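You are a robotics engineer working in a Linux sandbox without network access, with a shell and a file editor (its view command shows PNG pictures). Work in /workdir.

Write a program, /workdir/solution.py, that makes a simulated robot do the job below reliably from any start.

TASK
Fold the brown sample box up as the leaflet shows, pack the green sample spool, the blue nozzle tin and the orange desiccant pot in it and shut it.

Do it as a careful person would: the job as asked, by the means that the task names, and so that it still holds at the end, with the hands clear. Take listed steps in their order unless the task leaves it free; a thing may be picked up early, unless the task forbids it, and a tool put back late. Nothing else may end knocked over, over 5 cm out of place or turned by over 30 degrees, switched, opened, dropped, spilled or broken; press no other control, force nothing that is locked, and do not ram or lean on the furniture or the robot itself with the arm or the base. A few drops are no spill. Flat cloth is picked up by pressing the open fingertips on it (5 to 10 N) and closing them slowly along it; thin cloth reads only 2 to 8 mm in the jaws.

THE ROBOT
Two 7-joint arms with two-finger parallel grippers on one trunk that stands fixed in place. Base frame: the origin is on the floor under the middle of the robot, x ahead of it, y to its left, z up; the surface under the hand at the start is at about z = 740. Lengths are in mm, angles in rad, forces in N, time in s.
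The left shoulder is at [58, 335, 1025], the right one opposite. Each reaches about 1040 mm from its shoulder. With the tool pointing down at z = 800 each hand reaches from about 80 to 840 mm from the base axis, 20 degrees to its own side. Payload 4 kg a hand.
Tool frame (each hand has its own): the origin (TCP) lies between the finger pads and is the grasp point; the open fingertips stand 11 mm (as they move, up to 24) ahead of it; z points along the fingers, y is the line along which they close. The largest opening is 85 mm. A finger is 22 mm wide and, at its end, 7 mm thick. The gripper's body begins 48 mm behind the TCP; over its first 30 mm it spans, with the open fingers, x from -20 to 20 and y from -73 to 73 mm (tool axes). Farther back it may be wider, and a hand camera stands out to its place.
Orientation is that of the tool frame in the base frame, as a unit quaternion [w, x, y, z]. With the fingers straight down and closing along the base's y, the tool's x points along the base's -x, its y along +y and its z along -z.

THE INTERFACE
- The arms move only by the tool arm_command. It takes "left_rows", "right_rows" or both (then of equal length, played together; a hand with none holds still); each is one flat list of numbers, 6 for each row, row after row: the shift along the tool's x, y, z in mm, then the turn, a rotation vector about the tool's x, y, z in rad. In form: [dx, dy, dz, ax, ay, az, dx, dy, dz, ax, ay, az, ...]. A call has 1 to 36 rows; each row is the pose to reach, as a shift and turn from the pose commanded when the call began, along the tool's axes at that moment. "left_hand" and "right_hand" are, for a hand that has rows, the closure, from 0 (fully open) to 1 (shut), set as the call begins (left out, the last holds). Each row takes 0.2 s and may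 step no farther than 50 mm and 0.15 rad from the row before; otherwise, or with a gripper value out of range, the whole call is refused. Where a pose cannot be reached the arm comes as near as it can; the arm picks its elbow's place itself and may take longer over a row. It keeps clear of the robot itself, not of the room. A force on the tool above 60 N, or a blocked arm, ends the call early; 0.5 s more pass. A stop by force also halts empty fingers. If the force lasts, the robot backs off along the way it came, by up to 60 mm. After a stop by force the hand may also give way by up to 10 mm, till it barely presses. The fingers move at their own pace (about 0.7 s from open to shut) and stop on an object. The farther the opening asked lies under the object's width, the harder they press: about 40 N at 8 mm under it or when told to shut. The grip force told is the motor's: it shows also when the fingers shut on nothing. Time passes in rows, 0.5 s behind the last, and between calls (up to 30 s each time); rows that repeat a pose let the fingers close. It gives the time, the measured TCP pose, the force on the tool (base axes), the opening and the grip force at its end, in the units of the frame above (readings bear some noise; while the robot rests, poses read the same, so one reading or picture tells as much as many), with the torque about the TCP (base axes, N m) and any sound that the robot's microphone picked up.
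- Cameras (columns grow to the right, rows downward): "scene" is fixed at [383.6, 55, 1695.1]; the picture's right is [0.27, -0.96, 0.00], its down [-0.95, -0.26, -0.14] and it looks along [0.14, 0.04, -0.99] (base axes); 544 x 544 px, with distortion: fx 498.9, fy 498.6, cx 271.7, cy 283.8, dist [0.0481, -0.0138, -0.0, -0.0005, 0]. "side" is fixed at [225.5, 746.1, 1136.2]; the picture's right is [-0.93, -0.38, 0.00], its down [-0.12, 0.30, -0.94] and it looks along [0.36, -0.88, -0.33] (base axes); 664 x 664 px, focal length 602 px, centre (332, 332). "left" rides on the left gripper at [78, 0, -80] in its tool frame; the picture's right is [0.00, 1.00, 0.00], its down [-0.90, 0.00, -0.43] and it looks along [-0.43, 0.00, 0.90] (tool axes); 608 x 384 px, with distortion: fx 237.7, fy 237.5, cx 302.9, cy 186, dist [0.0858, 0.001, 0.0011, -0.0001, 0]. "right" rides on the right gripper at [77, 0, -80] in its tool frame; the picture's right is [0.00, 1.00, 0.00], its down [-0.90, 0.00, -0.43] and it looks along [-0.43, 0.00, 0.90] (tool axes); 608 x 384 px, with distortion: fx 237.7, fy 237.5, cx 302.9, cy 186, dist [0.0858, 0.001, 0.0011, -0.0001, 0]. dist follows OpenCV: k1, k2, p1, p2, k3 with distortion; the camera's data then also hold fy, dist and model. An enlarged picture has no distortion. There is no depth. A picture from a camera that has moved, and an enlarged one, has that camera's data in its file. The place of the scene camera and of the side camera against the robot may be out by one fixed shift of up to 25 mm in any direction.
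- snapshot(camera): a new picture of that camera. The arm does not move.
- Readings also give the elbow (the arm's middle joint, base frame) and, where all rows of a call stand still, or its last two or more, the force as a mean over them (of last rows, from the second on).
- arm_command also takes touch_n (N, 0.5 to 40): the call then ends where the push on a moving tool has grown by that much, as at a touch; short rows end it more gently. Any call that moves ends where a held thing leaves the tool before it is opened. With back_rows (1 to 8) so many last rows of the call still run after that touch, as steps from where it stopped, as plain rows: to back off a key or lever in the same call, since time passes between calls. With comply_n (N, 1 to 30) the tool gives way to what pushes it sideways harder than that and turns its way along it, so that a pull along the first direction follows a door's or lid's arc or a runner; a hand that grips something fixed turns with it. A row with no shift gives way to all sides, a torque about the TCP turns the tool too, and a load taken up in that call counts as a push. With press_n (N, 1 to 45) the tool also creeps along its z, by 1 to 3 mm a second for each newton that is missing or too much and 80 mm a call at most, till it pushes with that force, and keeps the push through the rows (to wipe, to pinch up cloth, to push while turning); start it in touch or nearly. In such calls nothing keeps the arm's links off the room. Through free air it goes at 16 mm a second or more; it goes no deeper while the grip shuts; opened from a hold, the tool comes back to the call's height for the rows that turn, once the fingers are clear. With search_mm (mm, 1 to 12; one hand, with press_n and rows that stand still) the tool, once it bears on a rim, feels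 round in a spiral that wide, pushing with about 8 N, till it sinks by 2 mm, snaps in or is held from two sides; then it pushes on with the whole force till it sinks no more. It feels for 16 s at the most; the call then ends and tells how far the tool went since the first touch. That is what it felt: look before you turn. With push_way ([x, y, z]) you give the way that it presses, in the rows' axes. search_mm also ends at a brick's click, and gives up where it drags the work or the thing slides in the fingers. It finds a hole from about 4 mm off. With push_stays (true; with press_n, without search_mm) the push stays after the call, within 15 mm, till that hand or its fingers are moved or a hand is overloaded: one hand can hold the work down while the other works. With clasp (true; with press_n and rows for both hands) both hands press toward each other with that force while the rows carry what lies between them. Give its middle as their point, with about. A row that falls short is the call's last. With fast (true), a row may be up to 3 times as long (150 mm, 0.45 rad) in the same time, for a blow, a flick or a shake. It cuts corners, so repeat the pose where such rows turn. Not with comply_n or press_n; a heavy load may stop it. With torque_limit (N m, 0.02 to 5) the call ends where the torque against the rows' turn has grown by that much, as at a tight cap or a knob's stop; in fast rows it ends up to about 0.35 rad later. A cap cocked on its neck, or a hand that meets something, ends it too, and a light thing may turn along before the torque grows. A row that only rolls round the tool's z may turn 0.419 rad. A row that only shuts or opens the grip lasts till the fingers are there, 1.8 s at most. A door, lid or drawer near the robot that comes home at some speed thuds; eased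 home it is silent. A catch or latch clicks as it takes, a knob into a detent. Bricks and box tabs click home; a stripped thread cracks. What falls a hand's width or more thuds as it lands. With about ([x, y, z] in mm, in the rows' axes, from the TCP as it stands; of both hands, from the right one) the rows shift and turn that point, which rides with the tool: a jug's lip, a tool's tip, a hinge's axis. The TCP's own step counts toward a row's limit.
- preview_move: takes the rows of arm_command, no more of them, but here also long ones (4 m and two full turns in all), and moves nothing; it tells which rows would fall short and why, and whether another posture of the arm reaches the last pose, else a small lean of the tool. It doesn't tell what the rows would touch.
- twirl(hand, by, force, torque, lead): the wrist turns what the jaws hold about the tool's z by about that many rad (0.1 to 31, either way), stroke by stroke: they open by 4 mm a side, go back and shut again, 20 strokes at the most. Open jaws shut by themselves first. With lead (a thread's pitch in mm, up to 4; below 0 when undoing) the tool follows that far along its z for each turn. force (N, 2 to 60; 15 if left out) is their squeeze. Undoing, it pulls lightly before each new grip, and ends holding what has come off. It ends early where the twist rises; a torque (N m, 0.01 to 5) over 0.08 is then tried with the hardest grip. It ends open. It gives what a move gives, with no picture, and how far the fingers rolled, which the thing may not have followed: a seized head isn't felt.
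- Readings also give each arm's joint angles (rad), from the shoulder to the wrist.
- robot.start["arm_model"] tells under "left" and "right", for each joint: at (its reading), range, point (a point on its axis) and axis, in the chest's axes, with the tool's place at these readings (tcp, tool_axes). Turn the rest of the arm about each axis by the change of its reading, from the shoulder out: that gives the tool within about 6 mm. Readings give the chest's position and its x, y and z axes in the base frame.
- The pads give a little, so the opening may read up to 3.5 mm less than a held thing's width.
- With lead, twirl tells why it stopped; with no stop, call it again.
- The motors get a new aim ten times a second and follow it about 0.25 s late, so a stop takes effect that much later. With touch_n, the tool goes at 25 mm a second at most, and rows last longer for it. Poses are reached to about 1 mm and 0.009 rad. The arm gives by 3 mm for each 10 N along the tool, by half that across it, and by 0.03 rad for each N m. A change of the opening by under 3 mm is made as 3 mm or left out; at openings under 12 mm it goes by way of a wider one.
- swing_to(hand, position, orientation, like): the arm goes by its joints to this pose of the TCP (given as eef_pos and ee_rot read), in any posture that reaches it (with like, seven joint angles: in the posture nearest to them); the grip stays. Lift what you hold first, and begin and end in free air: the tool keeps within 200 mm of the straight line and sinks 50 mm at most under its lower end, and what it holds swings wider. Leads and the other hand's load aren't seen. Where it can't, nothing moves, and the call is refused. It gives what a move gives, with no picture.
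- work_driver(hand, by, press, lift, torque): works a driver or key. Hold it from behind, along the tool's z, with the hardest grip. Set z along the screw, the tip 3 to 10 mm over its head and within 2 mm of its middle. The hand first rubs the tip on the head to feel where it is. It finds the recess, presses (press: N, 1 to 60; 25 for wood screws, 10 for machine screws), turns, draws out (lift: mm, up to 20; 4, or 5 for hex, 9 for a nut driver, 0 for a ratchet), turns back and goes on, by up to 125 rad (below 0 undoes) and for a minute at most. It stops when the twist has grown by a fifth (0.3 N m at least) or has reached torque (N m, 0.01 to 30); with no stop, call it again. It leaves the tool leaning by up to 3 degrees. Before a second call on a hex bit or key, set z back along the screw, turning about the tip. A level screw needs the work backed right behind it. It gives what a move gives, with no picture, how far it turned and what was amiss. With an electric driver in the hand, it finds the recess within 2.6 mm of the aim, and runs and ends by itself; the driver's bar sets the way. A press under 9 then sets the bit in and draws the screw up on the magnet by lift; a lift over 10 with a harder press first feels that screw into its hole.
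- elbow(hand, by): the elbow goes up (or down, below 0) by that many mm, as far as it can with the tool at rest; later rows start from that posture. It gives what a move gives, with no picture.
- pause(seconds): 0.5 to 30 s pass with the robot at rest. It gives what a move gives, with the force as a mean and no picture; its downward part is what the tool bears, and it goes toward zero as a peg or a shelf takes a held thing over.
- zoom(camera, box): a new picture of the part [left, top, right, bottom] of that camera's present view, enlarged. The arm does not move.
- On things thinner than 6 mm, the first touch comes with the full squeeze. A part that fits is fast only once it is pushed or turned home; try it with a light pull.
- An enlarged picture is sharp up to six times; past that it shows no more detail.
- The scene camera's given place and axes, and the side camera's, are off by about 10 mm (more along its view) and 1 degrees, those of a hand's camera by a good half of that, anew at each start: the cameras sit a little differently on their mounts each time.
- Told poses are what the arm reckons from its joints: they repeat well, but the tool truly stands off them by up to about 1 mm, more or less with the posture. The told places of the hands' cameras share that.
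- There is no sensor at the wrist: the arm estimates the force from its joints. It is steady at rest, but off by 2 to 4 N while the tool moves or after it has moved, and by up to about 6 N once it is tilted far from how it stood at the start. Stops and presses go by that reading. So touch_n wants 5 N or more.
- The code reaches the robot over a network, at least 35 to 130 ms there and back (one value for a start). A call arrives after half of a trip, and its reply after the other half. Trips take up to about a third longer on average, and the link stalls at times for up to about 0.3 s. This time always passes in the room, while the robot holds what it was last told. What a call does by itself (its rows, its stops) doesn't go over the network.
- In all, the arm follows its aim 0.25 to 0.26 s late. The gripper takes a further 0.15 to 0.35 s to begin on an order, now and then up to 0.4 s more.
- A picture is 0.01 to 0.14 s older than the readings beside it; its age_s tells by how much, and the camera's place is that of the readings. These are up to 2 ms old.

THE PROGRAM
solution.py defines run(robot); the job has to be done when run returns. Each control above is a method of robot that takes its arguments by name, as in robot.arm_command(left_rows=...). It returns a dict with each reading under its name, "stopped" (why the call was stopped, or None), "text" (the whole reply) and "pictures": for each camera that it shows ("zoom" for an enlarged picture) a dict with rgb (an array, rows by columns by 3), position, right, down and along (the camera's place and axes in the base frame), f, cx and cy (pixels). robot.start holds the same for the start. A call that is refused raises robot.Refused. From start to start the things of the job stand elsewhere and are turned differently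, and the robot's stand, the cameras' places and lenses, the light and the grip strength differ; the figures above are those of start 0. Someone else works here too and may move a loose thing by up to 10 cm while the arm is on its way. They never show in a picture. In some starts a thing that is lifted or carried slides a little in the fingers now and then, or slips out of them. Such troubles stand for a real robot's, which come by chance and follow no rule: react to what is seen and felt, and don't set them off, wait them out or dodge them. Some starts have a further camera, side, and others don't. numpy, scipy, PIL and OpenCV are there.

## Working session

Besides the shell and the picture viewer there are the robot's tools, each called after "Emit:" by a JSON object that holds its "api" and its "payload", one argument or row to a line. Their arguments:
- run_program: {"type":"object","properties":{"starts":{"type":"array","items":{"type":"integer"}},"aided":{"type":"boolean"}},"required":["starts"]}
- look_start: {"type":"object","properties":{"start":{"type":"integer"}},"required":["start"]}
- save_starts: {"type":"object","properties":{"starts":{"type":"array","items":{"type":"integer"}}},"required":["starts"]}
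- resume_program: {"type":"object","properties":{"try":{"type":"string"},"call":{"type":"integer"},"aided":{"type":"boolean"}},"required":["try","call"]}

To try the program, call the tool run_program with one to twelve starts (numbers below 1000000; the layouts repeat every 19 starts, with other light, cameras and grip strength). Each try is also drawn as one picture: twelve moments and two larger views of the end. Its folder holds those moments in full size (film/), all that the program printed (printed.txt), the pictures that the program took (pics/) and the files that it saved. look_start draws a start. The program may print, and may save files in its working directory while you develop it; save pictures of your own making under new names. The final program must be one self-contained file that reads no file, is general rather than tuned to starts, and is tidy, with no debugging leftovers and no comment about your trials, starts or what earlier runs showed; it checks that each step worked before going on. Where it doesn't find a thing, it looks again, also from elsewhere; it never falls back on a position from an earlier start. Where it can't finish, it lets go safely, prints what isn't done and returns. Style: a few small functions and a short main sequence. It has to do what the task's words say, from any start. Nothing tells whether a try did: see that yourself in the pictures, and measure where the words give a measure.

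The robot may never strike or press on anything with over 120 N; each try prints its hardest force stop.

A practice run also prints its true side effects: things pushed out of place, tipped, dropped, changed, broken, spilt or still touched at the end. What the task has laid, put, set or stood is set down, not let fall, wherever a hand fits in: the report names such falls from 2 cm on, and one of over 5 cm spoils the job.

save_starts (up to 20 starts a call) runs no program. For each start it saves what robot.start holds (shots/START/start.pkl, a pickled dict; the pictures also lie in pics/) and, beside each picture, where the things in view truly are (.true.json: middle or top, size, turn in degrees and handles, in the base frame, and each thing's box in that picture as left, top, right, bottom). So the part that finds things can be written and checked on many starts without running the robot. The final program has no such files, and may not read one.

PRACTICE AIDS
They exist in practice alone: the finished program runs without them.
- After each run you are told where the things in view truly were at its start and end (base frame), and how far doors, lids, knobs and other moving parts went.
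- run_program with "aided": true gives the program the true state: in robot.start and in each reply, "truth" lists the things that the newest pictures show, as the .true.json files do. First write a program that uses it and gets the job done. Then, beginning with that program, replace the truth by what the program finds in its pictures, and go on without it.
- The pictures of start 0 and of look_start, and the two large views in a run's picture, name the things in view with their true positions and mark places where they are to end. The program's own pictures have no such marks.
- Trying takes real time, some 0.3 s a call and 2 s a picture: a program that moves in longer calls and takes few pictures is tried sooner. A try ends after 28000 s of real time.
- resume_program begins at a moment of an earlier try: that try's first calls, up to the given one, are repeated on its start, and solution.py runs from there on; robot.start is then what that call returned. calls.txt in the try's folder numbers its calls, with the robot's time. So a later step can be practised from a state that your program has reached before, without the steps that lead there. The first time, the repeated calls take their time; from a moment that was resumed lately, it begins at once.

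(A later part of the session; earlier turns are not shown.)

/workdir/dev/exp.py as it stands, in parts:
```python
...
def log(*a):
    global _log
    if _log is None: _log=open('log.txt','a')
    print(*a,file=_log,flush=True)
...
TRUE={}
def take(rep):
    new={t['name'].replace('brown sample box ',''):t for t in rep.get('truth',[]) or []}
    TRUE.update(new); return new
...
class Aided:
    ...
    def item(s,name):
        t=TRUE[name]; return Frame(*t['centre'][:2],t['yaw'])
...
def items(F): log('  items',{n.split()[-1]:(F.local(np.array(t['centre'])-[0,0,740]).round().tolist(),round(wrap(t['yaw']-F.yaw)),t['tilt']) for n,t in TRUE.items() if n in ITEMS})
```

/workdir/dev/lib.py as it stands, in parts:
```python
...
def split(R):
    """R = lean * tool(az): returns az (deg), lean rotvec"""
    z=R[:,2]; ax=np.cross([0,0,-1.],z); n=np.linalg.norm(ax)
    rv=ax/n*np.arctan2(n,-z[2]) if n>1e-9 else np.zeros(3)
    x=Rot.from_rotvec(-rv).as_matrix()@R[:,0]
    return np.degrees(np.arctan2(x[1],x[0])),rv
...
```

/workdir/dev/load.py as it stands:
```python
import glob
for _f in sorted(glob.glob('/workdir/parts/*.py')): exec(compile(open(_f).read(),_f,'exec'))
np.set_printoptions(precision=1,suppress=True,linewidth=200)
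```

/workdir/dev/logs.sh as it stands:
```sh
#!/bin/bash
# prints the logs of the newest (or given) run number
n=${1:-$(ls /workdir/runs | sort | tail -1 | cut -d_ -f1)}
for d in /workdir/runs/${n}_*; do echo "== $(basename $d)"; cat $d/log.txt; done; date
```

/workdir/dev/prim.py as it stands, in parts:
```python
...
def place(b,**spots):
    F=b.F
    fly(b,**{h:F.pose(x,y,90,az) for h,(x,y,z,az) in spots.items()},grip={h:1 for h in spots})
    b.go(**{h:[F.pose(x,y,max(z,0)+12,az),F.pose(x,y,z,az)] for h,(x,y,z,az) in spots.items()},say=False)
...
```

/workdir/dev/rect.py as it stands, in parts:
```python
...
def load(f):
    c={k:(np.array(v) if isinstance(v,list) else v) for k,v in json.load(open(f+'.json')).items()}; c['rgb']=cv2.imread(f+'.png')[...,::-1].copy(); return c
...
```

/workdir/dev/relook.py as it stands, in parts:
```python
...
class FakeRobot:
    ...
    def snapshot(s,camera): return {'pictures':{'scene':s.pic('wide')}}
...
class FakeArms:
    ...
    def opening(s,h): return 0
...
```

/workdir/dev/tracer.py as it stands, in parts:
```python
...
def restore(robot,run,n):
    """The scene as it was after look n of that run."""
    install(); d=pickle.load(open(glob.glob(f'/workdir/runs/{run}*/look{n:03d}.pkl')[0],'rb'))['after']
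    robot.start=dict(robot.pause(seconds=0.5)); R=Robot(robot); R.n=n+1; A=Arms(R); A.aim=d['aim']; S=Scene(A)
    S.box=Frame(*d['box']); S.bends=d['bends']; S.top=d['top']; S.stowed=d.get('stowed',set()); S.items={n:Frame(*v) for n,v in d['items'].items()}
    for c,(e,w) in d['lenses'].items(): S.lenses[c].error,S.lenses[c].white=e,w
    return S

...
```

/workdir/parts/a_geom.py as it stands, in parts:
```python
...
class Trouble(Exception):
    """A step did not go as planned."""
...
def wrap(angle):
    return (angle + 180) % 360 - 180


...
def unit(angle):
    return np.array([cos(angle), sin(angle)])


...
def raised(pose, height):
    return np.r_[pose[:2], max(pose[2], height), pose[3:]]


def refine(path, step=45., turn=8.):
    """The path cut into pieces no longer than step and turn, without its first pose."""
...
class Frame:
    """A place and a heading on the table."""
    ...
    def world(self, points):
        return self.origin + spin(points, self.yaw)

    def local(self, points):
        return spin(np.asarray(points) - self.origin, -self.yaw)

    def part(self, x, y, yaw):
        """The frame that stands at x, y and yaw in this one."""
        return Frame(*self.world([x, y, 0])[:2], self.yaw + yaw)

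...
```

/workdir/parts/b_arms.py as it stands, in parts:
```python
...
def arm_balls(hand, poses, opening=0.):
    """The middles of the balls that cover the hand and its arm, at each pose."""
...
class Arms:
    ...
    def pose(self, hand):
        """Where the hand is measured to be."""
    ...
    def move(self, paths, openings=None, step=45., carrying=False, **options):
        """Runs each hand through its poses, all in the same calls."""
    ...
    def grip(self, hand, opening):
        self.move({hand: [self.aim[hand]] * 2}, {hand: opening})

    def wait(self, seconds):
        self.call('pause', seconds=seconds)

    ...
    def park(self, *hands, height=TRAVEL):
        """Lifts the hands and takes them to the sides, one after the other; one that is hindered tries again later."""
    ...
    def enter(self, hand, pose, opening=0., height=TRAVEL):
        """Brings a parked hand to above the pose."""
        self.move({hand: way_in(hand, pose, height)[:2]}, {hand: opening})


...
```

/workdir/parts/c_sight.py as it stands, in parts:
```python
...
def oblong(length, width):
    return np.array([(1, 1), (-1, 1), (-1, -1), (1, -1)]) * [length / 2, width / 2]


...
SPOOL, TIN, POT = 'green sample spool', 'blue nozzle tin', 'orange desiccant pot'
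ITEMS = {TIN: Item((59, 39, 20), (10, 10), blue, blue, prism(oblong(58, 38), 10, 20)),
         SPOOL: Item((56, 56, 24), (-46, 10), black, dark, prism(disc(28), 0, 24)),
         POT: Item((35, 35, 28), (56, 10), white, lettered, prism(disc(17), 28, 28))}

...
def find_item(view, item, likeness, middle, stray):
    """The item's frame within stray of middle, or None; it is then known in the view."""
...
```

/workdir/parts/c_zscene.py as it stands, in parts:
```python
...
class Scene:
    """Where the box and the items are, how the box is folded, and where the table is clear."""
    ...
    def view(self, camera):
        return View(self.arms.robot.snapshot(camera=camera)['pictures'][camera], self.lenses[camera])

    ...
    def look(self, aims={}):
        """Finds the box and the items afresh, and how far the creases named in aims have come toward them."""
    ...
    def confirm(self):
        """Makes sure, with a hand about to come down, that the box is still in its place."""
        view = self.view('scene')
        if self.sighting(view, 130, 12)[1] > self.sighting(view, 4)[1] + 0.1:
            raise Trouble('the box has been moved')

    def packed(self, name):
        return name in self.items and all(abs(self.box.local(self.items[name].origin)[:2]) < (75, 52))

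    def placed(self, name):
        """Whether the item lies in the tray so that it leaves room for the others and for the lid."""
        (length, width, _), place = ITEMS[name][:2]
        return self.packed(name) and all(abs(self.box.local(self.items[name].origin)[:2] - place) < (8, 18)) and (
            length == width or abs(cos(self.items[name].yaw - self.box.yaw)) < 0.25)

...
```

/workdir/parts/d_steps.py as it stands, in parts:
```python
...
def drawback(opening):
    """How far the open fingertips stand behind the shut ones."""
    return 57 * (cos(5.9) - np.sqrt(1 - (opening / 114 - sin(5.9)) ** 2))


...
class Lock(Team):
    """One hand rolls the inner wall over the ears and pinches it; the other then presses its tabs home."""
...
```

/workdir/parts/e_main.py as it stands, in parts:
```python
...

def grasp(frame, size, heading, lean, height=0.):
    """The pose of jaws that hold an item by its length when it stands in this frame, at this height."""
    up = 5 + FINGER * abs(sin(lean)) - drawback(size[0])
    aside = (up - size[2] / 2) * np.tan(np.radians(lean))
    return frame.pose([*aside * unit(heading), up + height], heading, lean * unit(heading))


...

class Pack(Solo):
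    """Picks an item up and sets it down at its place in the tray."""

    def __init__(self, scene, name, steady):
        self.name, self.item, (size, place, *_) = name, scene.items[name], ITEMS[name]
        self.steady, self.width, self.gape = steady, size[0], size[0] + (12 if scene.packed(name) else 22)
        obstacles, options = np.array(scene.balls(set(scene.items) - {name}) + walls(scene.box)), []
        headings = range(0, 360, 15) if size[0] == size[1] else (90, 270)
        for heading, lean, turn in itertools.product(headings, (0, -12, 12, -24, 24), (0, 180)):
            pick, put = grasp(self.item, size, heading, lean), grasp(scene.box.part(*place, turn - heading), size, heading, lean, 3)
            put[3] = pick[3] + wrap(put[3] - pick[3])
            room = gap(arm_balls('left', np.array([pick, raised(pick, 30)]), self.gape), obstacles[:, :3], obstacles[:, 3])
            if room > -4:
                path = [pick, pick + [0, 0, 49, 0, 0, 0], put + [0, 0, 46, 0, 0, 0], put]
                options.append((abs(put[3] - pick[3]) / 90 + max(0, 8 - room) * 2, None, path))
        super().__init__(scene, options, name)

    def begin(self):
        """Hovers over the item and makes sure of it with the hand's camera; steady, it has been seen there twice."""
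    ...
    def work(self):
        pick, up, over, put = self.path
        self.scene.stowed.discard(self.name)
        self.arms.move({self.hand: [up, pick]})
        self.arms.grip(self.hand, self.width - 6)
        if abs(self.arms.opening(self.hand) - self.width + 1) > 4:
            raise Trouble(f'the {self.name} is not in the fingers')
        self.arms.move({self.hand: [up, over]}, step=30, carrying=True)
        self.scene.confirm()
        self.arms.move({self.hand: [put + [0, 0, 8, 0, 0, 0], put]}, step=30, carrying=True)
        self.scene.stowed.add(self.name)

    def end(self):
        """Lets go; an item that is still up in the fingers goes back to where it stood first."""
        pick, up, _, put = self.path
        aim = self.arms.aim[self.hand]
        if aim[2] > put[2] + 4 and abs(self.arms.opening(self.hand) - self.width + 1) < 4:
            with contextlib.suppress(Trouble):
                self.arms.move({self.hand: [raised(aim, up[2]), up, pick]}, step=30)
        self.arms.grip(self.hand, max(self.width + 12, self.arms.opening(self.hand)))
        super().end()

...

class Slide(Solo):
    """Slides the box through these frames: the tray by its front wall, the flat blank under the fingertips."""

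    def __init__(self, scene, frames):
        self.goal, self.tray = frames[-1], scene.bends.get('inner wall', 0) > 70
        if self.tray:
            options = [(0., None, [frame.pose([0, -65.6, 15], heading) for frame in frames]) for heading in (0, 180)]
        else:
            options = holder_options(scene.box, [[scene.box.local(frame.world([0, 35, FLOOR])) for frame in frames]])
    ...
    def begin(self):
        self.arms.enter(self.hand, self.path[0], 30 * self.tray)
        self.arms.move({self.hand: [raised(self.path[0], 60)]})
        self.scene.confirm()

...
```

```bash
cd /workdir && ls runs/109_start39/ | head -30; grep -A3 -E "^Lock" runs/109_start39/log.txt | cut -c1-150; sed -n 148,158p runs/109_start39/calls.txt | cut -c1-120
cat > dev/droptest.py <<'E'
from tracer import *
def drop(S,name,offset):
    """Carries the item as Pack does and lets it go, on the move, this far past the wall."""
    A=S.arms; P=Pack(S,name,True); P.begin(); pick,up,over,put=P.path
    A.move({P.hand:[up,pick]}); A.grip(P.hand,P.width-6); A.move({P.hand:[up]},step=30)
    way=np.linspace(up,over,200); loc=S.box.local(way[:,:3]); depth=np.minimum(91.5-abs(loc[:,0]),66-abs(loc[:,1]))
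    k=np.argmax(depth>offset); A.move({P.hand:[way[k]]*2},step=30); A.grip(P.hand,P.width+16); A.wait(1)
    A.park(P.hand); take(A.robot.r.snapshot(camera='scene')); t=TRUE[name]
    log(name,'let go at',loc[k],'depth',offset,'->',S.box.local(np.array(t['centre'])-[0,0,740]),'tilt',t['tilt'],'yaw',wrap(t['yaw']-S.box.yaw),t['foot_top_z'])
def test(robot,offs,run='109_start39',n=152):
    S=restore(robot,run,n); S.bends.update(Lock.bends)
    for name,o in zip((SPOOL,TIN,POT),offs): drop(S,name,o)
    S.look(); view(robot,S.box.world([0,0,20]),170,'scene')
E
```

```text
calls.txt
film
film.png
joints.txt
log.txt
look022.pkl
look047.pkl
look068.pkl
look087.pkl
look106.pkl
look129.pkl
look157.pkl
look170.pkl
look185.pkl
look201.pkl
look216.pkl
look249.pkl
look271.pkl
look296.pkl
look318.pkl
look336.pkl
look343.pkl
pics
printed.txt
solution.py
Lock  right 20 (35, 90, 10) room 36
   t314 #146  heard: click, click
  look t331 #157 box [497.8  44.9 -95.2] err [ 0.1 -0.2 -0.2] LFE=90 fw=89~90 top=95~84 iw=85~96
Pack green sample spool left 3 
148 317.0 s arm_command
149 319.1 s arm_command
150 321.2 s arm_command
151 322.8 s arm_command
152 324.6 s arm_command
153 328.1 s arm_command
154 328.8 s arm_command
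155 331.2 s arm_command
156 331.2 s snapshot
157 331.6 s zoom
158 332.3 s preview_move
```

```bash
cd /workdir && sed -i 's/n=152/n=157/' dev/droptest.py && cat > solution.py <<'E'
import sys; sys.path.insert(0,'/workdir/dev')
from droptest import *
def run(robot):
    try: test(robot,(8,6,5))
    except Exception: log(traceback.format_exc())
E
```

```text
(no output)
```

Emit:
{"api": "resume_program", "payload": {
  "try": "109_start39",
  "call": 157,
  "aided": true
}}

```text
start 39: the program ran to its end; ended at 390 s after 46 calls; force stops 0; side effects: green sample spool was let fall 2 cm into its place; blue nozzle tin was let fall 4 cm into its place; picture: runs/110_start39/film.png
truly, at the start (base frame, mm): brown sample box middle [498.0, 44.0, 741.0], turned -94.0 degrees; green sample spool middle [534.0, 223.0, 752.0], turned 136.0 degrees; brown sample box inside top [499.0, 44.0, 743.0], turned -94.0 degrees; blue nozzle tin middle [514.0, -197.0, 750.0], turned -149.0 degrees; orange desiccant pot middle [360.0, -187.0, 754.0], turned -66.0 degrees; brown sample box left side middle [506.0, 156.0, 741.0], turned to 0.0 degrees (shut 90.0, open 0.0); brown sample box left back ear middle [595.0, 149.0, 741.0], turned to 0.0 degrees (shut 90.0, open 0.0); brown sample box left front ear middle [415.0, 163.0, 741.0], turned to -0.0 degrees (shut 90.0, open 0.0); brown sample box right side middle [489.0, -68.0, 741.0], turned to 0.0 degrees (shut 90.0, open 0.0); brown sample box right back ear middle [578.0, -74.0, 741.0], turned to 0.0 degrees (shut 90.0, open 0.0); brown sample box back wall middle [587.0, 37.0, 741.0], turned to -0.0 degrees (shut 90.0, open 0.0); brown sample box front wall middle [408.0, 51.0, 741.0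], turned to -0.0 degrees (shut 90.0, open 0.0); brown sample box right front ear middle [398.0, -60.0, 741.0], turned to -0.0 degrees (shut 90.0, open 0.0); brown sample box left lid wing middle [682.0, 133.0, 741.0], turned to 0.0 degrees (shut 90.0, open 0.0); brown sample box wall top middle [384.0, 53.0, 741.0], turned to -0.0 degrees (shut 90.0, open 0.0); brown sample box inner wall middle [361.0, 55.0, 741.0], turned to 0.0 degrees (shut 90.0, open 0.0)
truly, at the end (base frame, mm): brown sample box middle [498.0, 45.0, 741.0], turned -95.0 degrees; green sample spool middle [516.0, 111.0, 771.0], turned 175.0 degrees; brown sample box inside top [500.0, 45.0, 743.0], turned -95.0 degrees; blue nozzle tin middle [507.0, -27.0, 762.0], turned 178.0 degrees; orange desiccant pot middle [479.0, -39.0, 796.0], turned -68.0 degrees; yellow cloth middle [562.0, 529.0, 758.0], its own corners [[491.0, 600.0, 743.0], [561.0, 522.0, 743.0], [687.0, 484.0, 743.0], [494.0, 516.0, 743.0]], 25% lying open; brown sample box left front ear middle [438.0, 116.0, 762.0], turned to 89.5 degrees (shut 90.0, open 0.0); brown sample box left side middle [506.0, 136.0, 762.0], turned to 90.0 degrees (shut 90.0, open 0.0); planet carrier middle [619.0, -546.0, 758.0], turned -81.0 degrees; brown sample box wall top middle [433.0, 50.0, 782.0], turned to 94.1 degrees (shut 90.0, open 0.0); ring gear middle [579.0, -672.0, 754.0], turned -108.0 degrees; brown sample box front wall middle [429.0, 51.0, 762.0], turned to 89.3 degrees (shut 90.0, open 0.0); brown sample box inner wall middle [436.0, 50.0, 762.0], turned to 84.9 degrees (shut 90.0, open 0.0); brown sample box left back ear middle [572.0, 107.0, 762.0], turned to 84.7 degrees (shut 90.0, open 0.0); brown sample box right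 side middle [491.0, -46.0, 762.0], turned to 89.9 degrees (shut 90.0, open 0.0); brown sample box right front ear middle [427.0, -15.0, 762.0], turned to 89.5 degrees (shut 90.0, open 0.0)
truly, parts that move: brown sample box left side turns from 90 (shut) to 0 (open) degrees: 0 at the start, 0 to 153.8 on the way, 90 at the end; brown sample box left back ear turns from 90 (shut) to 0 (open) degrees: 0 at the start, -56.4 to 145.1 on the way, 84.7 at the end; brown sample box left front ear turns from 90 (shut) to 0 (open) degrees: -0 at the start, -56.4 to 142.1 on the way, 89.5 at the end; brown sample box right side turns from 90 (shut) to 0 (open) degrees: 0 at the start, 0 to 153.2 on the way, 89.9 at the end; brown sample box right back ear turns from 90 (shut) to 0 (open) degrees: 0 at the start, -54.2 to 152 on the way, 89.1 at the end; brown sample box back wall turns from 90 (shut) to 0 (open) degrees: -0 at the start, -0.3 to 0.3 on the way, 0.1 at the end; brown sample box front wall turns from 90 (shut) to 0 (open) degrees: -0 at the start, -0 to 90.8 on the way, 89.3 at the end; brown sample box right front ear turns from 90 (shut) to 0 (open) degrees: -0 at the start, -54.2 to 150.8 on the way, 89.5 at the end
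```

```bash
cd /workdir && dev/logs.sh; ls runs/$(ls runs | sort | tail -1)/pics | tail -3
```

```text
== 110_start39
   hover 0.93 [0. 0.] [1.9 0.4]
green sample spool let go at [-83.4  13.2  49.8] depth 8 -> [-67.4  12.2  31. ] tilt 90 yaw -89.77181110784016 [732.0, 810.0]
   preview 1 None right hand would fall short: row 4, 5, 6, 7, 8, 9, 10, 11, 12, 13, 14, 15, 16, 17, 18, 19, 20, 21, 22 (row 4: joint 6, 7 at its end (1 is at the shoul
   preview 1 None right hand would fall short: row 13, 14, 15, 16, 17, 18, 19, 20 (row 13: joint 7 at its end (1 is at the shoulder); short by 84.0 mm and 1.396 rad; an
   hover 0.9 [ 2. -4.] [-0.1 -1.6]
blue nozzle tin let go at [84.8 18.9 49.2] depth 6 -> [70.8 15.8 22. ] tilt 88 yaw -86.77181110784016 [742.0, 782.0]
   preview 1 None right hand would fall short: row 4, 5, 6, 7, 8, 9, 10, 11, 12, 13, 14, 15, 16, 17, 18, 19, 20, 21 (row 4: joint 6, 7 at its end (1 is at the shoulder)
   preview 1 None right hand would fall short: row 4, 5, 6, 7, 8, 9, 10, 11, 12, 13, 14, 15, 16, 17, 18, 19, 20, 21 (row 4: joint 6, 7 at its end (1 is at the shoulder)
   preview 1 None right hand would fall short: row 14, 15, 16, 17, 18, 19, 20, 21 (row 14: joint 7 at its end (1 is at the shoulder); short by 51.0 mm and 1.344 rad; an
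   hover 0.86 [ 2. -2.] [1.9 0.4]
orange desiccant pot let go at [ 85.9 -10.1  53.1] depth 5 -> [ 85.3 -11.   56. ] tilt 4 yaw 27.228188892159835 [780.0, 812.0]
  look t389 #198 box [497.8  44.9 -95.2] err [ 0.2 -0.2 -0.2] LFE=90 LS=90 top=94 fw=89 iw=85 LBE=85 RS=90 RFE=90 RBE=89 NO  tin  tin tilt 89 NO pool pool tilt 90  pot off [4.9 2.4]
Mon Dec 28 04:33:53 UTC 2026
240_scene.png
241_zoom.json
241_zoom.png
```

View /workdir/runs/110_start39/pics/241_zoom.png

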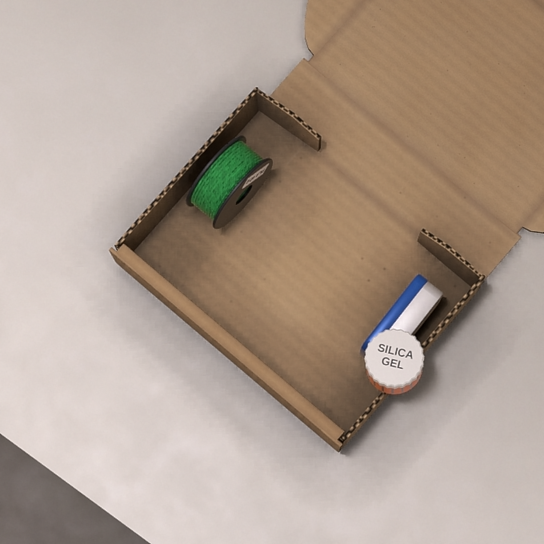

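```bash
cd /workdir && cat dev/off.py && python3 - <<'E'
import re
p='parts/e_main.py'; s=open(p).read()
s=s.replace('''class Pack(Solo):
    """Picks an item up and sets it down at its place in the tray."""
''','''def detour(box, item, place):
    """Points that lead round the tray and in at its open back; what falls on a wall would tip over."""
    x, y, _ = box.local(item.origin)
    gate = np.clip(place[0], -8, 8)
    return box.world([[np.copysign(135, x), 105, 0], [gate, 105, 0], [gate, 25, 0]])[int(y > 90):, :2]


class Pack(Solo):
    """Picks an item up and sets it down at its place in the tray."""
''')
s=s.replace('''        headings = range(0, 360, 15) if size[0] == size[1] else (90, 270)
''','''        headings = range(0, 360, 15) if size[0] == size[1] else (90, 270)
        ways = [(15, np.zeros((0, 2)))] + [(0, detour(scene.box, self.item, place))] * (not scene.packed(name))
''')
s=s.replace('''            if room > -4:
                path = [pick, pick + [0, 0, 49, 0, 0, 0], put + [0, 0, 46, 0, 0, 0], put]
                options.append((abs(put[3] - pick[3]) / 90 + max(0, 8 - room) * 2, None, path))
''','''            for cost, points in ways * int(room > -4):
                carry = np.linspace(pick + [0, 0, 49, 0, 0, 0], put + [0, 0, 46, 0, 0, 0], len(points) + 2)
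                carry[1:-1, :2] = points
                options.append((cost + abs(put[3] - pick[3]) / 90 + max(0, 8 - room) * 2, None, [pick, *carry, put]))
''')
s=s.replace("pick, up, over, put = self.path","pick, up, *way, put = self.path").replace("{self.hand: [up, over]}, step=30","{self.hand: [up, *way]}, step=30").replace("pick, up, _, put = self.path","pick, up, *_, put = self.path")
open(p,'w').write(s)
p='parts/c_sight.py'; s=open(p).read()
s=s.replace("(59, 39, 20), (10, 10)","(59, 39, 20), (50, 7)").replace("(56, 56, 24), (-46, 10)","(56, 56, 24), (-47, 10)").replace("(35, 35, 28), (56, 10)","(35, 35, 28), (5, 22)")
open(p,'w').write(s)
E
ls dev; for f in runs/10[389]_start*/; do ls $f | grep -c look; done | head -3
```

```text
from replay import *
CLOTH={}
def layout(j):
    T=true_things(j); S=Scene(None); b=T['brown sample box']; S.box=Frame(*b['centre'][:2],b['yaw'])
    S.items={n:Frame(*T[n]['centre'][:2],T[n]['yaw']) for n in ITEMS}
    S.top=np.array(TOPS[j%19],float).reshape(2,2); return S
def measure(j):
    out=[]
    for k in (j,j+19):
        s=pickle.load(open(f'/workdir/shots/{k}/start.pkl','rb')); T=true_things(j); L=Lens(); v=View(s['pictures']['scene'],L)
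        b=T['brown sample box']; H=Frame(*b['centre'][:2],b['yaw'])
        F,_=match(v,brown,list(folded({}).values()),H.origin,50,H.yaw+np.arange(-2,3)); L.error[3:]=v.camera()[1]@(H.origin-F.origin)
        out.append(v)
    return out
TOPS=[(f,r,b,r+588) for f,r,b in [(310,-260,805),(310,-260,802),(408,-210,902),(408,-260,927),(458,-310,952),(358,-310,855),(258,-210,758),(408,-310,935),(310,-360,805),(258,-160,712),(258,-260,760),(358,-260,860),(408,-210,895),(358,-160,864),(358,-260,850),(408,-260,875),(258,-260,743),(408,-160,925),(358,-210,840)]]
def costs(S,steps):
    o=[]
    for k,*a in steps:
        try: t=k(S,*a); o.append(f'{t.hand[0]}{t.cost:.0f}')
        except Trouble as e: o.append('X'+str(e)[3])
    return o
__pycache__
brief.sh
build.sh
d_steps_old.py
droptest.py
ev_confirm.py
ev_items.py
exp.py
hov.py
hov2.py
lib.py
lk.sh
load.py
logs.sh
looks.py
off.py
prim.py
rect.py
relook.py
replay.py
show.py
shutspy.py
shuttest.py
sol_lid.py
sv.py
sv2.py
t_lock.py
traced.sh
tracer.py
17
17
17
```

```bash
cd /workdir && cat > dev/ev_route.py <<'E'
import sys; sys.path.insert(0,'/workdir/dev')
from load import *
import pickle,time
for d in sorted(glob.glob('/workdir/runs/10[389]_start*'),key=lambda d:int(d.split('start')[1])%19):
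    for f in sorted(glob.glob(d+'/look*.pkl')):
        L=pickle.load(open(f,'rb'))
        if 'inner wall' in L['aims'] and L['aims']['inner wall']>80: break
    a=L['after']; S=Scene(None); S.box=Frame(*a['box']); S.top=a['top']; S.items={n:Frame(*v) for n,v in a['items'].items()}
    o=[]
    for n in (SPOOL,TIN,POT):
        t=time.time()
        try:
            P=Pack(S,n,False); way=refine(P.path[1:-1],5)[:,:3]
            others=[np.linalg.norm(way[:,:2]-S.items[m].origin[:2],axis=1).min()-ITEMS[m].size[1]/2 for m in S.items if m!=n and not S.packed(m)]
            o.append(f'{P.hand[0]} c{P.cost:4.1f} n{len(P.path)} lean{np.linalg.norm(P.path[0][4:]):2.0f} near{min(others+[999]):4.0f} {time.time()-t:.1f}s')
        except Trouble as e: o.append('X')
        S.items[n]=S.box.part(*ITEMS[n].place,90)
    print(int(d.split('start')[1])%19,a['box'].round(),' | '.join(o))
E
python3 dev/ev_route.py
```

```text
0 [435.  19. -63.] l c 2.8 n6 lean 0 near 202 0.6s | r c 3.5 n7 lean 0 near  68 0.1s | r c 3.7 n6 lean 0 near 999 0.6s
1 [498.  45. -95.] l c 3.4 n7 lean 0 near 226 0.6s | r c 4.2 n7 lean 0 near 138 0.1s | r c 3.5 n7 lean 0 near 999 0.7s
2 [542.  24. -75.] l c 7.8 n6 lean12 near 180 0.4s | l c11.4 n7 lean24 near  62 0.1s | r c 9.4 n6 lean12 near 999 0.4s
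3 [ 517.   40. -109.] l c 3.7 n7 lean 0 near 199 0.6s | r c 4.1 n6 lean 0 near 113 0.1s | r c 4.0 n6 lean 0 near 999 0.5s
4 [578. -11. -99.] l c10.7 n7 lean12 near 194 0.5s | r c 7.8 n7 lean12 near 108 0.0s | r c 9.0 n6 lean12 near 999 0.4s
5 [508. -56. -68.] l c 3.4 n6 lean 0 near 218 0.7s | r c 4.1 n7 lean 0 near  70 0.1s | r c 3.7 n7 lean 0 near 999 0.6s
6 [473.  43. -88.] l c 3.2 n7 lean 0 near 186 0.7s | r c 4.0 n7 lean 0 near 101 0.1s | r c 3.4 n7 lean 0 near 999 0.8s
7 [604.  -6. -81.] l c 9.3 n7 lean12 near 194 0.5s | r c18.4 n4 lean 0 near  88 0.0s | r c12.1 n7 lean24 near 999 0.5s
8 [552.  20.  -3.] l c 2.9 n7 lean 0 near  85 0.8s | l c 8.0 n7 lean12 near  32 0.1s | l c 3.0 n7 lean 0 near 999 0.8s
9 [489. 124. -21.] l c 2.5 n6 lean 0 near 184 0.6s | l c 3.8 n7 lean 0 near  40 0.1s | l c 2.6 n7 lean 0 near 999 0.7s
10 [456.   4. -88.] l c 3.2 n7 lean 0 near 200 0.7s | r c 4.0 n7 lean 0 near  18 0.1s | r c 3.2 n7 lean 0 near 999 0.8s
11 [ 527.  -14. -108.] l c 7.9 n7 lean12 near 181 0.6s | r c 3.5 n7 lean 0 near  29 0.1s | r c 3.3 n6 lean 0 near 999 0.7s
12 [522.  79. -94.] l c 3.5 n7 lean 0 near 206 0.6s | r c 7.5 n7 lean12 near  60 0.1s | r c 7.5 n6 lean12 near 999 0.6s
13 [504.  81.  91.] l c 3.1 n7 lean 0 near 117 0.6s | l c 3.8 n7 lean 0 near 166 0.1s | r c 3.3 n7 lean 0 near 999 0.7s
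14 [492.  12. -96.] l c 3.4 n6 lean 0 near 140 0.6s | r c 4.1 n6 lean 0 near  29 0.1s | r c 3.4 n6 lean 0 near 999 0.6s
15 [ 565.   86. -134.] l c 8.0 n7 lean12 near 200 0.5s | r c 6.5 n6 lean 0 near 146 0.0s | r c 6.4 n6 lean 0 near 999 0.7s
16 [447. -25.  70.] l c 3.1 n7 lean 0 near 156 0.7s | r c 3.6 n7 lean 0 near 248 0.1s | r c 2.9 n7 lean 0 near 999 0.6s
17 [585. 140. -89.] l c 3.8 n7 lean 0 near 200 0.6s | l c18.6 n4 lean 0 near  78 0.1s | l c 9.0 n7 lean12 near 999 0.5s
18 [493.  74. -87.] l c 3.3 n6 lean 0 near 174 0.6s | l c 6.5 n7 lean 0 near  16 0.1s | l c 6.1 n7 lean 0 near 999 0.7s
```

```bash
cd /workdir && python3 - <<'E'
p='parts/e_main.py'; s=open(p).read()
a=s.index('def grasp('); b=s.index('class Slide(')
s=s[:a]+'''def grasp(frame, width, tall, heading, lean):
    """The pose of jaws that hold an item, so wide and so tall, that stands in this frame."""
    up = 5 + FINGER * abs(sin(lean)) - drawback(width)
    aside = (up - tall / 2) * np.tan(np.radians(lean))
    return frame.pose([*aside * unit(heading), up], heading, lean * unit(heading))


def walls(box):
    """Small balls that cover the tray's walls."""
    corners = [(44, 69), (91.5, 66), (91.5, -66), (-91.5, -66), (-91.5, 66), (-44, 69)]
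    rim = refine(np.pad(corners, [(0, 0), (0, 4)]), 8)[:, :3]
    return [[*box.world(point + [0, 0, z]), 3] for point in rim for z in (10, 25, 40)]


def carry_ways(scene, name, width):
    """Ways to carry an item that is held by this width, each with what speaks against it, as points in the box frame.

    The best leads round the tray and in at its open back, for what falls on a wall tips over.
    An oblong item that can only be had by its sides is set down behind the tray, to be taken anew.
    """
    size, place = ITEMS[name][:2]
    x, y, _ = scene.box.local(scene.items[name].origin)
    if width != size[0]:
        return [(40, [(0, 115)])]
    if scene.packed(name):
        return [(0, [place])]
    gate = np.clip(place[0], -8, 8)
    return [(7, [place]), (0, [(np.copysign(135, x), 115)] * int(y < 100) + [(gate, 115), (gate, 25), place])]


class Pack(Solo):
    """Picks an item up and sets it down at its place in the tray."""

    def __init__(self, scene, name, steady):
        self.name, self.item, self.steady, size = name, scene.items[name], steady, ITEMS[name].size
        self.slack = 12 if scene.packed(name) else 22
        obstacles, options = np.array(scene.balls(set(scene.items) - {name}) + walls(scene.box)), []
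        for heading, lean in itertools.product(range(0, 360, 15 if size[0] == size[1] else 90), (0, -12, 12, -24, 24)):
            width = size[heading % 180 == 0]
            pick = grasp(self.item, width, size[2], heading, lean)
            balls = arm_balls('left', np.array([pick, raised(pick, 30)]), width + self.slack)
            room = gap(balls, obstacles[:, :3], obstacles[:, 3])
            for (cost, points), turn in itertools.product(carry_ways(scene, name, width) if room > -4 else [], (0, 180)):
                put = grasp(scene.box.part(*points[-1], turn - heading), width, size[2], heading, lean)
                put[2:4] = put[2] + 3, pick[3] + wrap(put[3] - pick[3])
                carry = np.linspace(raised(pick, pick[2] + 49), raised(put, pick[2] + 49), len(points) + 1)
                carry[1:-1, :2] = scene.box.world(np.pad(points, [(0, 0), (0, 1)]))[:-1, :2]
                options.append((cost + abs(put[3] - pick[3]) / 90 + max(0, 8 - room) * 2, width, [pick, *carry, put]))
        super().__init__(scene, options, name)
        self.width = self.choice

    def begin(self):
        """Hovers over the item and makes sure of it with the hand's camera; steady, it has been seen there twice."""
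        self.arms.enter(self.hand, self.path[0], self.width + self.slack)
        self.arms.move({self.hand: [self.path[1]] * 2})
        item = find_item(self.scene.view(self.hand), ITEMS[self.name], ITEMS[self.name].near, self.item.origin, 14)
        if item and np.linalg.norm(item.origin - self.item.origin) < 11:
            self.path[:2, :3] += (item.origin - self.item.origin) / 2
        elif not self.steady:
            raise Trouble(f'the {self.name} has been moved')

    def holds(self):
        return abs(self.arms.opening(self.hand) - self.width + 1) < 4

    def work(self):
        pick, up, *way, put = self.path
        self.scene.stowed.discard(self.name)
        self.arms.move({self.hand: [up, pick]})
        self.arms.grip(self.hand, self.width - 6)
        if not self.holds():
            raise Trouble(f'the {self.name} is not in the fingers')
        self.arms.move({self.hand: [up, *way]}, step=30, carrying=True)
        self.scene.confirm()
        self.arms.move({self.hand: [raised(put, put[2] + 8), put]}, step=30, carrying=True)
        if self.width == ITEMS[self.name].size[0]:
            self.scene.stowed.add(self.name)

    def end(self):
        """Lets go; an item that is still up in the fingers goes back to where it stood first."""
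        pick, up, *_, put = self.path
        aim = self.arms.aim[self.hand]
        if aim[2] > put[2] + 4 and self.holds():
            with contextlib.suppress(Trouble):
                self.arms.move({self.hand: [raised(aim, up[2]), up, pick]}, step=30)
        self.arms.grip(self.hand, max(self.width + 12, self.arms.opening(self.hand)))
        super().end()

    def done(self):
        return self.scene.placed(self.name)


'''+s[b:]
open(p,'w').write(s)
E
python3 dev/ev_route.py | cut -c1-150
cat > dev/ev_moved.py <<'E'
import sys; sys.path.insert(0,'/workdir/dev')
from load import *
import pickle,time,collections
rng=np.random.default_rng(0); C=collections.Counter()
for d in sorted(glob.glob('/workdir/runs/10[389]_start*'),key=lambda d:int(d.split('start')[1])%19):
    for f in sorted(glob.glob(d+'/look*.pkl')):
        L=pickle.load(open(f,'rb'))
        if 'inner wall' in L['aims'] and L['aims']['inner wall']>80: break
    a=L['after']
    for k in range(60):
        S=Scene(None); S.box=Frame(*a['box']); S.top=a['top']; S.items={n:Frame(*v) for n,v in a['items'].items()}
        S.items[SPOOL]=S.box.part(*ITEMS[SPOOL].place,90)
        p=S.items[TIN].origin[:2]+rng.uniform(20,100)*unit(rng.uniform(0,360)); T=S.items[TIN]=Frame(*p,rng.uniform(0,180))
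        c=S.box.local(T.world(np.c_[oblong(59,39),np.zeros(4)])); 
        if (np.maximum(abs(c[:,0])-94,abs(c[:,1])-71)<0).any() or np.linalg.norm(p-S.items[POT].origin[:2])<50 or p[0]<S.top[0,0]+25 or p[0]>S.top[1,0]-30 or p[1]<S.top[0,1]+25: continue
        try: P=Pack(S,TIN,False); C[P.width]+=1
        except Trouble: C['X']+=1; print(d[-8:],p.round(),S.box.local(T.origin).round(),round(wrap(T.yaw-S.box.yaw)),'pot',T.local(S.items[POT].origin).round(),S.top[1,0].round())
print(C)
E
python3 dev/ev_moved.py
```

```text
0 [435.  19. -63.] l c 2.8 n6 lean 0 near 200 0.6s | r c 3.5 n7 lean 0 near  63 0.1s | r c 3.7 n6 lean 0 near 999 0.6s
1 [498.  45. -95.] l c 3.4 n7 lean 0 near 226 0.6s | r c 4.7 n7 lean 0 near 138 0.1s | r c 4.3 n7 lean 0 near 999 0.7s
2 [542.  24. -75.] l c 7.8 n6 lean12 near 177 0.4s | r c10.2 n4 lean 0 near 189 0.1s | r c 9.4 n6 lean12 near 999 0.4s
3 [ 517.   40. -109.] l c 3.8 n7 lean 0 near 197 0.6s | r c 4.2 n6 lean 0 near 111 0.1s | r c 4.0 n6 lean 0 near 999 0.5s
4 [578. -11. -99.] l c10.4 n4 lean 0 near 269 0.5s | r c 7.8 n7 lean12 near  99 0.1s | r c 9.0 n6 lean12 near 999 0.4s
5 [508. -56. -68.] l c 3.4 n6 lean 0 near 218 0.7s | r c 4.1 n7 lean 0 near  70 0.1s | r c 3.7 n7 lean 0 near 999 0.6s
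6 [473.  43. -88.] l c 3.2 n7 lean 0 near 186 0.7s | r c 4.0 n7 lean 0 near 101 0.1s | r c 3.4 n7 lean 0 near 999 0.8s
7 [604.  -6. -81.] l c10.3 n4 lean 0 near 232 0.5s | r c10.4 n4 lean 0 near  88 0.1s | r c10.7 n4 lean 0 near 999 0.5s
8 [552.  20.  -3.] l c 2.9 n7 lean 0 near  85 0.8s | l c 8.0 n7 lean12 near  32 0.1s | l c 3.0 n7 lean 0 near 999 0.8s
9 [489. 124. -21.] l c 2.5 n6 lean 0 near 184 0.6s | l c 3.8 n7 lean 0 near  40 0.1s | l c 2.6 n7 lean 0 near 999 0.7s
10 [456.   4. -88.] l c 3.2 n7 lean 0 near 200 0.7s | r c 4.0 n7 lean 0 near  17 0.1s | r c 3.3 n7 lean 0 near 999 0.7s
11 [ 527.  -14. -108.] l c 8.1 n7 lean12 near 181 0.6s | r c 3.5 n7 lean 0 near  25 0.1s | r c 3.4 n6 lean 0 near 999 0.6s
12 [522.  79. -94.] l c 3.6 n7 lean 0 near 205 0.6s | r c 7.5 n7 lean12 near  55 0.1s | r c 7.6 n6 lean12 near 999 0.5s
13 [504.  81.  91.] l c 3.1 n7 lean 0 near 117 0.6s | l c 3.8 n7 lean 0 near 167 0.1s | r c 3.3 n7 lean 0 near 999 0.6s
14 [492.  12. -96.] l c 3.5 n6 lean 0 near 136 0.6s | r c 4.2 n6 lean 0 near  26 0.1s | r c 3.4 n6 lean 0 near 999 0.6s
15 [ 565.   86. -134.] l c 8.8 n7 lean12 near 198 0.5s | r c 7.2 n6 lean 0 near 149 0.1s | r c 7.1 n6 lean12 near 999 0.6s
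16 [447. -25.  70.] l c 3.1 n7 lean 0 near 156 0.7s | r c 3.6 n7 lean 0 near 248 0.1s | r c 2.9 n7 lean 0 near 999 0.6s
17 [585. 140. -89.] l c 5.1 n7 lean 0 near 200 0.6s | l c10.6 n4 lean 0 near  78 0.1s | l c 9.0 n7 lean12 near 999 0.5s
18 [493.  74. -87.] l c 3.3 n6 lean 0 near 174 0.6s | l c 7.8 n7 lean12 near  14 0.1s | l c 7.4 n7 lean12 near 999 0.7s
Counter({59: 725, 39: 27})
```

```bash
cd /workdir; awk 'length>120{print FILENAME":"FNR": "$0}' parts/*.py
```

```text
parts/b_arms.py:167:                       orientation=np.roll(Rotation.from_matrix(axes).as_quat(), 1).tolist(), like=[*ELBOW_UP, joints[6]])
parts/b_arms.py:171:         ways = [refine(np.array([self.aim[plan.hand], *way_in(plan.hand, plan.path[0], plan.height)]), 400, 60) for plan in plans]
parts/b_arms.py:193:             + (abs(twist(hand, path)).max() / 120) ** 4 + span.max() / 200 + max(0, 200 - wrists[:, 0].min()) ** 2 / 200)
parts/b_arms.py:206:             sweep = [refine(np.array(way_in(hand, path[0], height)), 45, 30), refine(np.vstack([path[0], path]), 40, 10)]
parts/c_sight.py:18: PANELS = {name: (parent, way, np.vstack([half, np.flipud(half) * [-1, 1]])) for name, (parent, way, half) in MIDDLE.items()}
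parts/c_sight.py:154:     return np.float32((morph(light, cv2.MORPH_GRADIENT, 4) < 0.15) & (abs(warm) < 0.14) & (green < 0.1) & (light > -0.55))
parts/c_sight.py:173:         scores = cv2.matchTemplate(plan * (1 - known), stencil(view, Frame(*middle[:2], yaw), solids, reach), cv2.TM_CCORR)
parts/c_sight.py:230: # Each item's length, width and height, its place in the box, its likeness from afar and in a hand's shade, and its shape.
parts/c_sight.py:271:     return stage(max(np.linspace(0, 1, 13), key=lambda t: np.vdot(card, view.cover(frame, folded(stage(t)).values())) + 100 * t))
parts/c_zscene.py:71:         view.known = np.max([view.known, view.cover(Frame(0, 0, 0), hands), 1 - view.cover(middle, [prism(oblong(*size), 0, 0)])], 0)
parts/c_zscene.py:144:                 -cv2.pointPolygonTest(hull, frame.local(ball[:3])[:2], True) - ball[3] for ball in self.obstacles()[:-1]])
parts/d_steps.py:81:                 self.arms.move({self.hand: [raised(pose, self.height) for pose in (self.arms.aim[self.hand], self.path[0])]})
parts/d_steps.py:108:         options = [(abs(choice[0]) / 25 - choice[2][0] / 2, choice, [at_crease(crease, choice, place)[0] for place in reach])
parts/d_steps.py:124:             miss = (self.arms.pose(self.hand) - at_crease(self.crease, self.choice, edge)[0])[:2] @ unit(self.crease.yaw)
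parts/d_steps.py:188:         axes, (point, out) = tool_axes([0, 0, 0, choice[0], *choice[1]]), np.array([point, [*unit(way), 0]]) * [self.sign, 1, 1]
parts/d_steps.py:189:         return self.box.pose(point + out * (1.5 + abs(out @ axes[:, :2]) @ [FINGER, 9] + 25 * max(0, out @ axes[:, 2])), *choice)
parts/d_steps.py:193:         return [self.touching(choice, [*[92.5, 65.7 * end] + np.interp(angle, [10, 90], [43, 28]) * unit(end * (angle + 90)), 12],
parts/d_steps.py:202:         self.glide([self.touching(self.choice, [x, 0, z], 0) for x, z in ((110, 62), (110, 26), *[(88, 26)] * 3, (110, 26))])
parts/d_steps.py:236:                ((87, 45, 45), 25)], [((90, 55, 55), 25)], [((90, 65, 63), 22)], [((90, 74, 68), 12)], [((90, 82, 71), 2)]]
parts/d_steps.py:352:         options = [(0., choice, [self.closing(choice, *shape)[0] for shape in self.roll[::2] + self.press[-1:]]) for choice in choices]
parts/d_steps.py:353:         holds = [(0., None, [at_crease(self.front, choice, place, tilt=lean)[0] for place, lean, _ in self.tuck]) for choice in choices]
parts/d_steps.py:363:         way = [pressing(self.holder, pose, spin([-force, 0, 0], self.front.yaw)) for pose, (*_, force) in zip(self.later, self.tuck[1:])]
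parts/e_main.py:60:             for (cost, points), turn in itertools.product(carry_ways(scene, name, width) if room > -4 else [], (0, 180)):
parts/e_main.py:171:             yield 10 * any(shift) + np.hypot(*shift) / 12 + np.hypot(x - 480, y) / 15, route(scene.box, x, y, scene.box.yaw)
```

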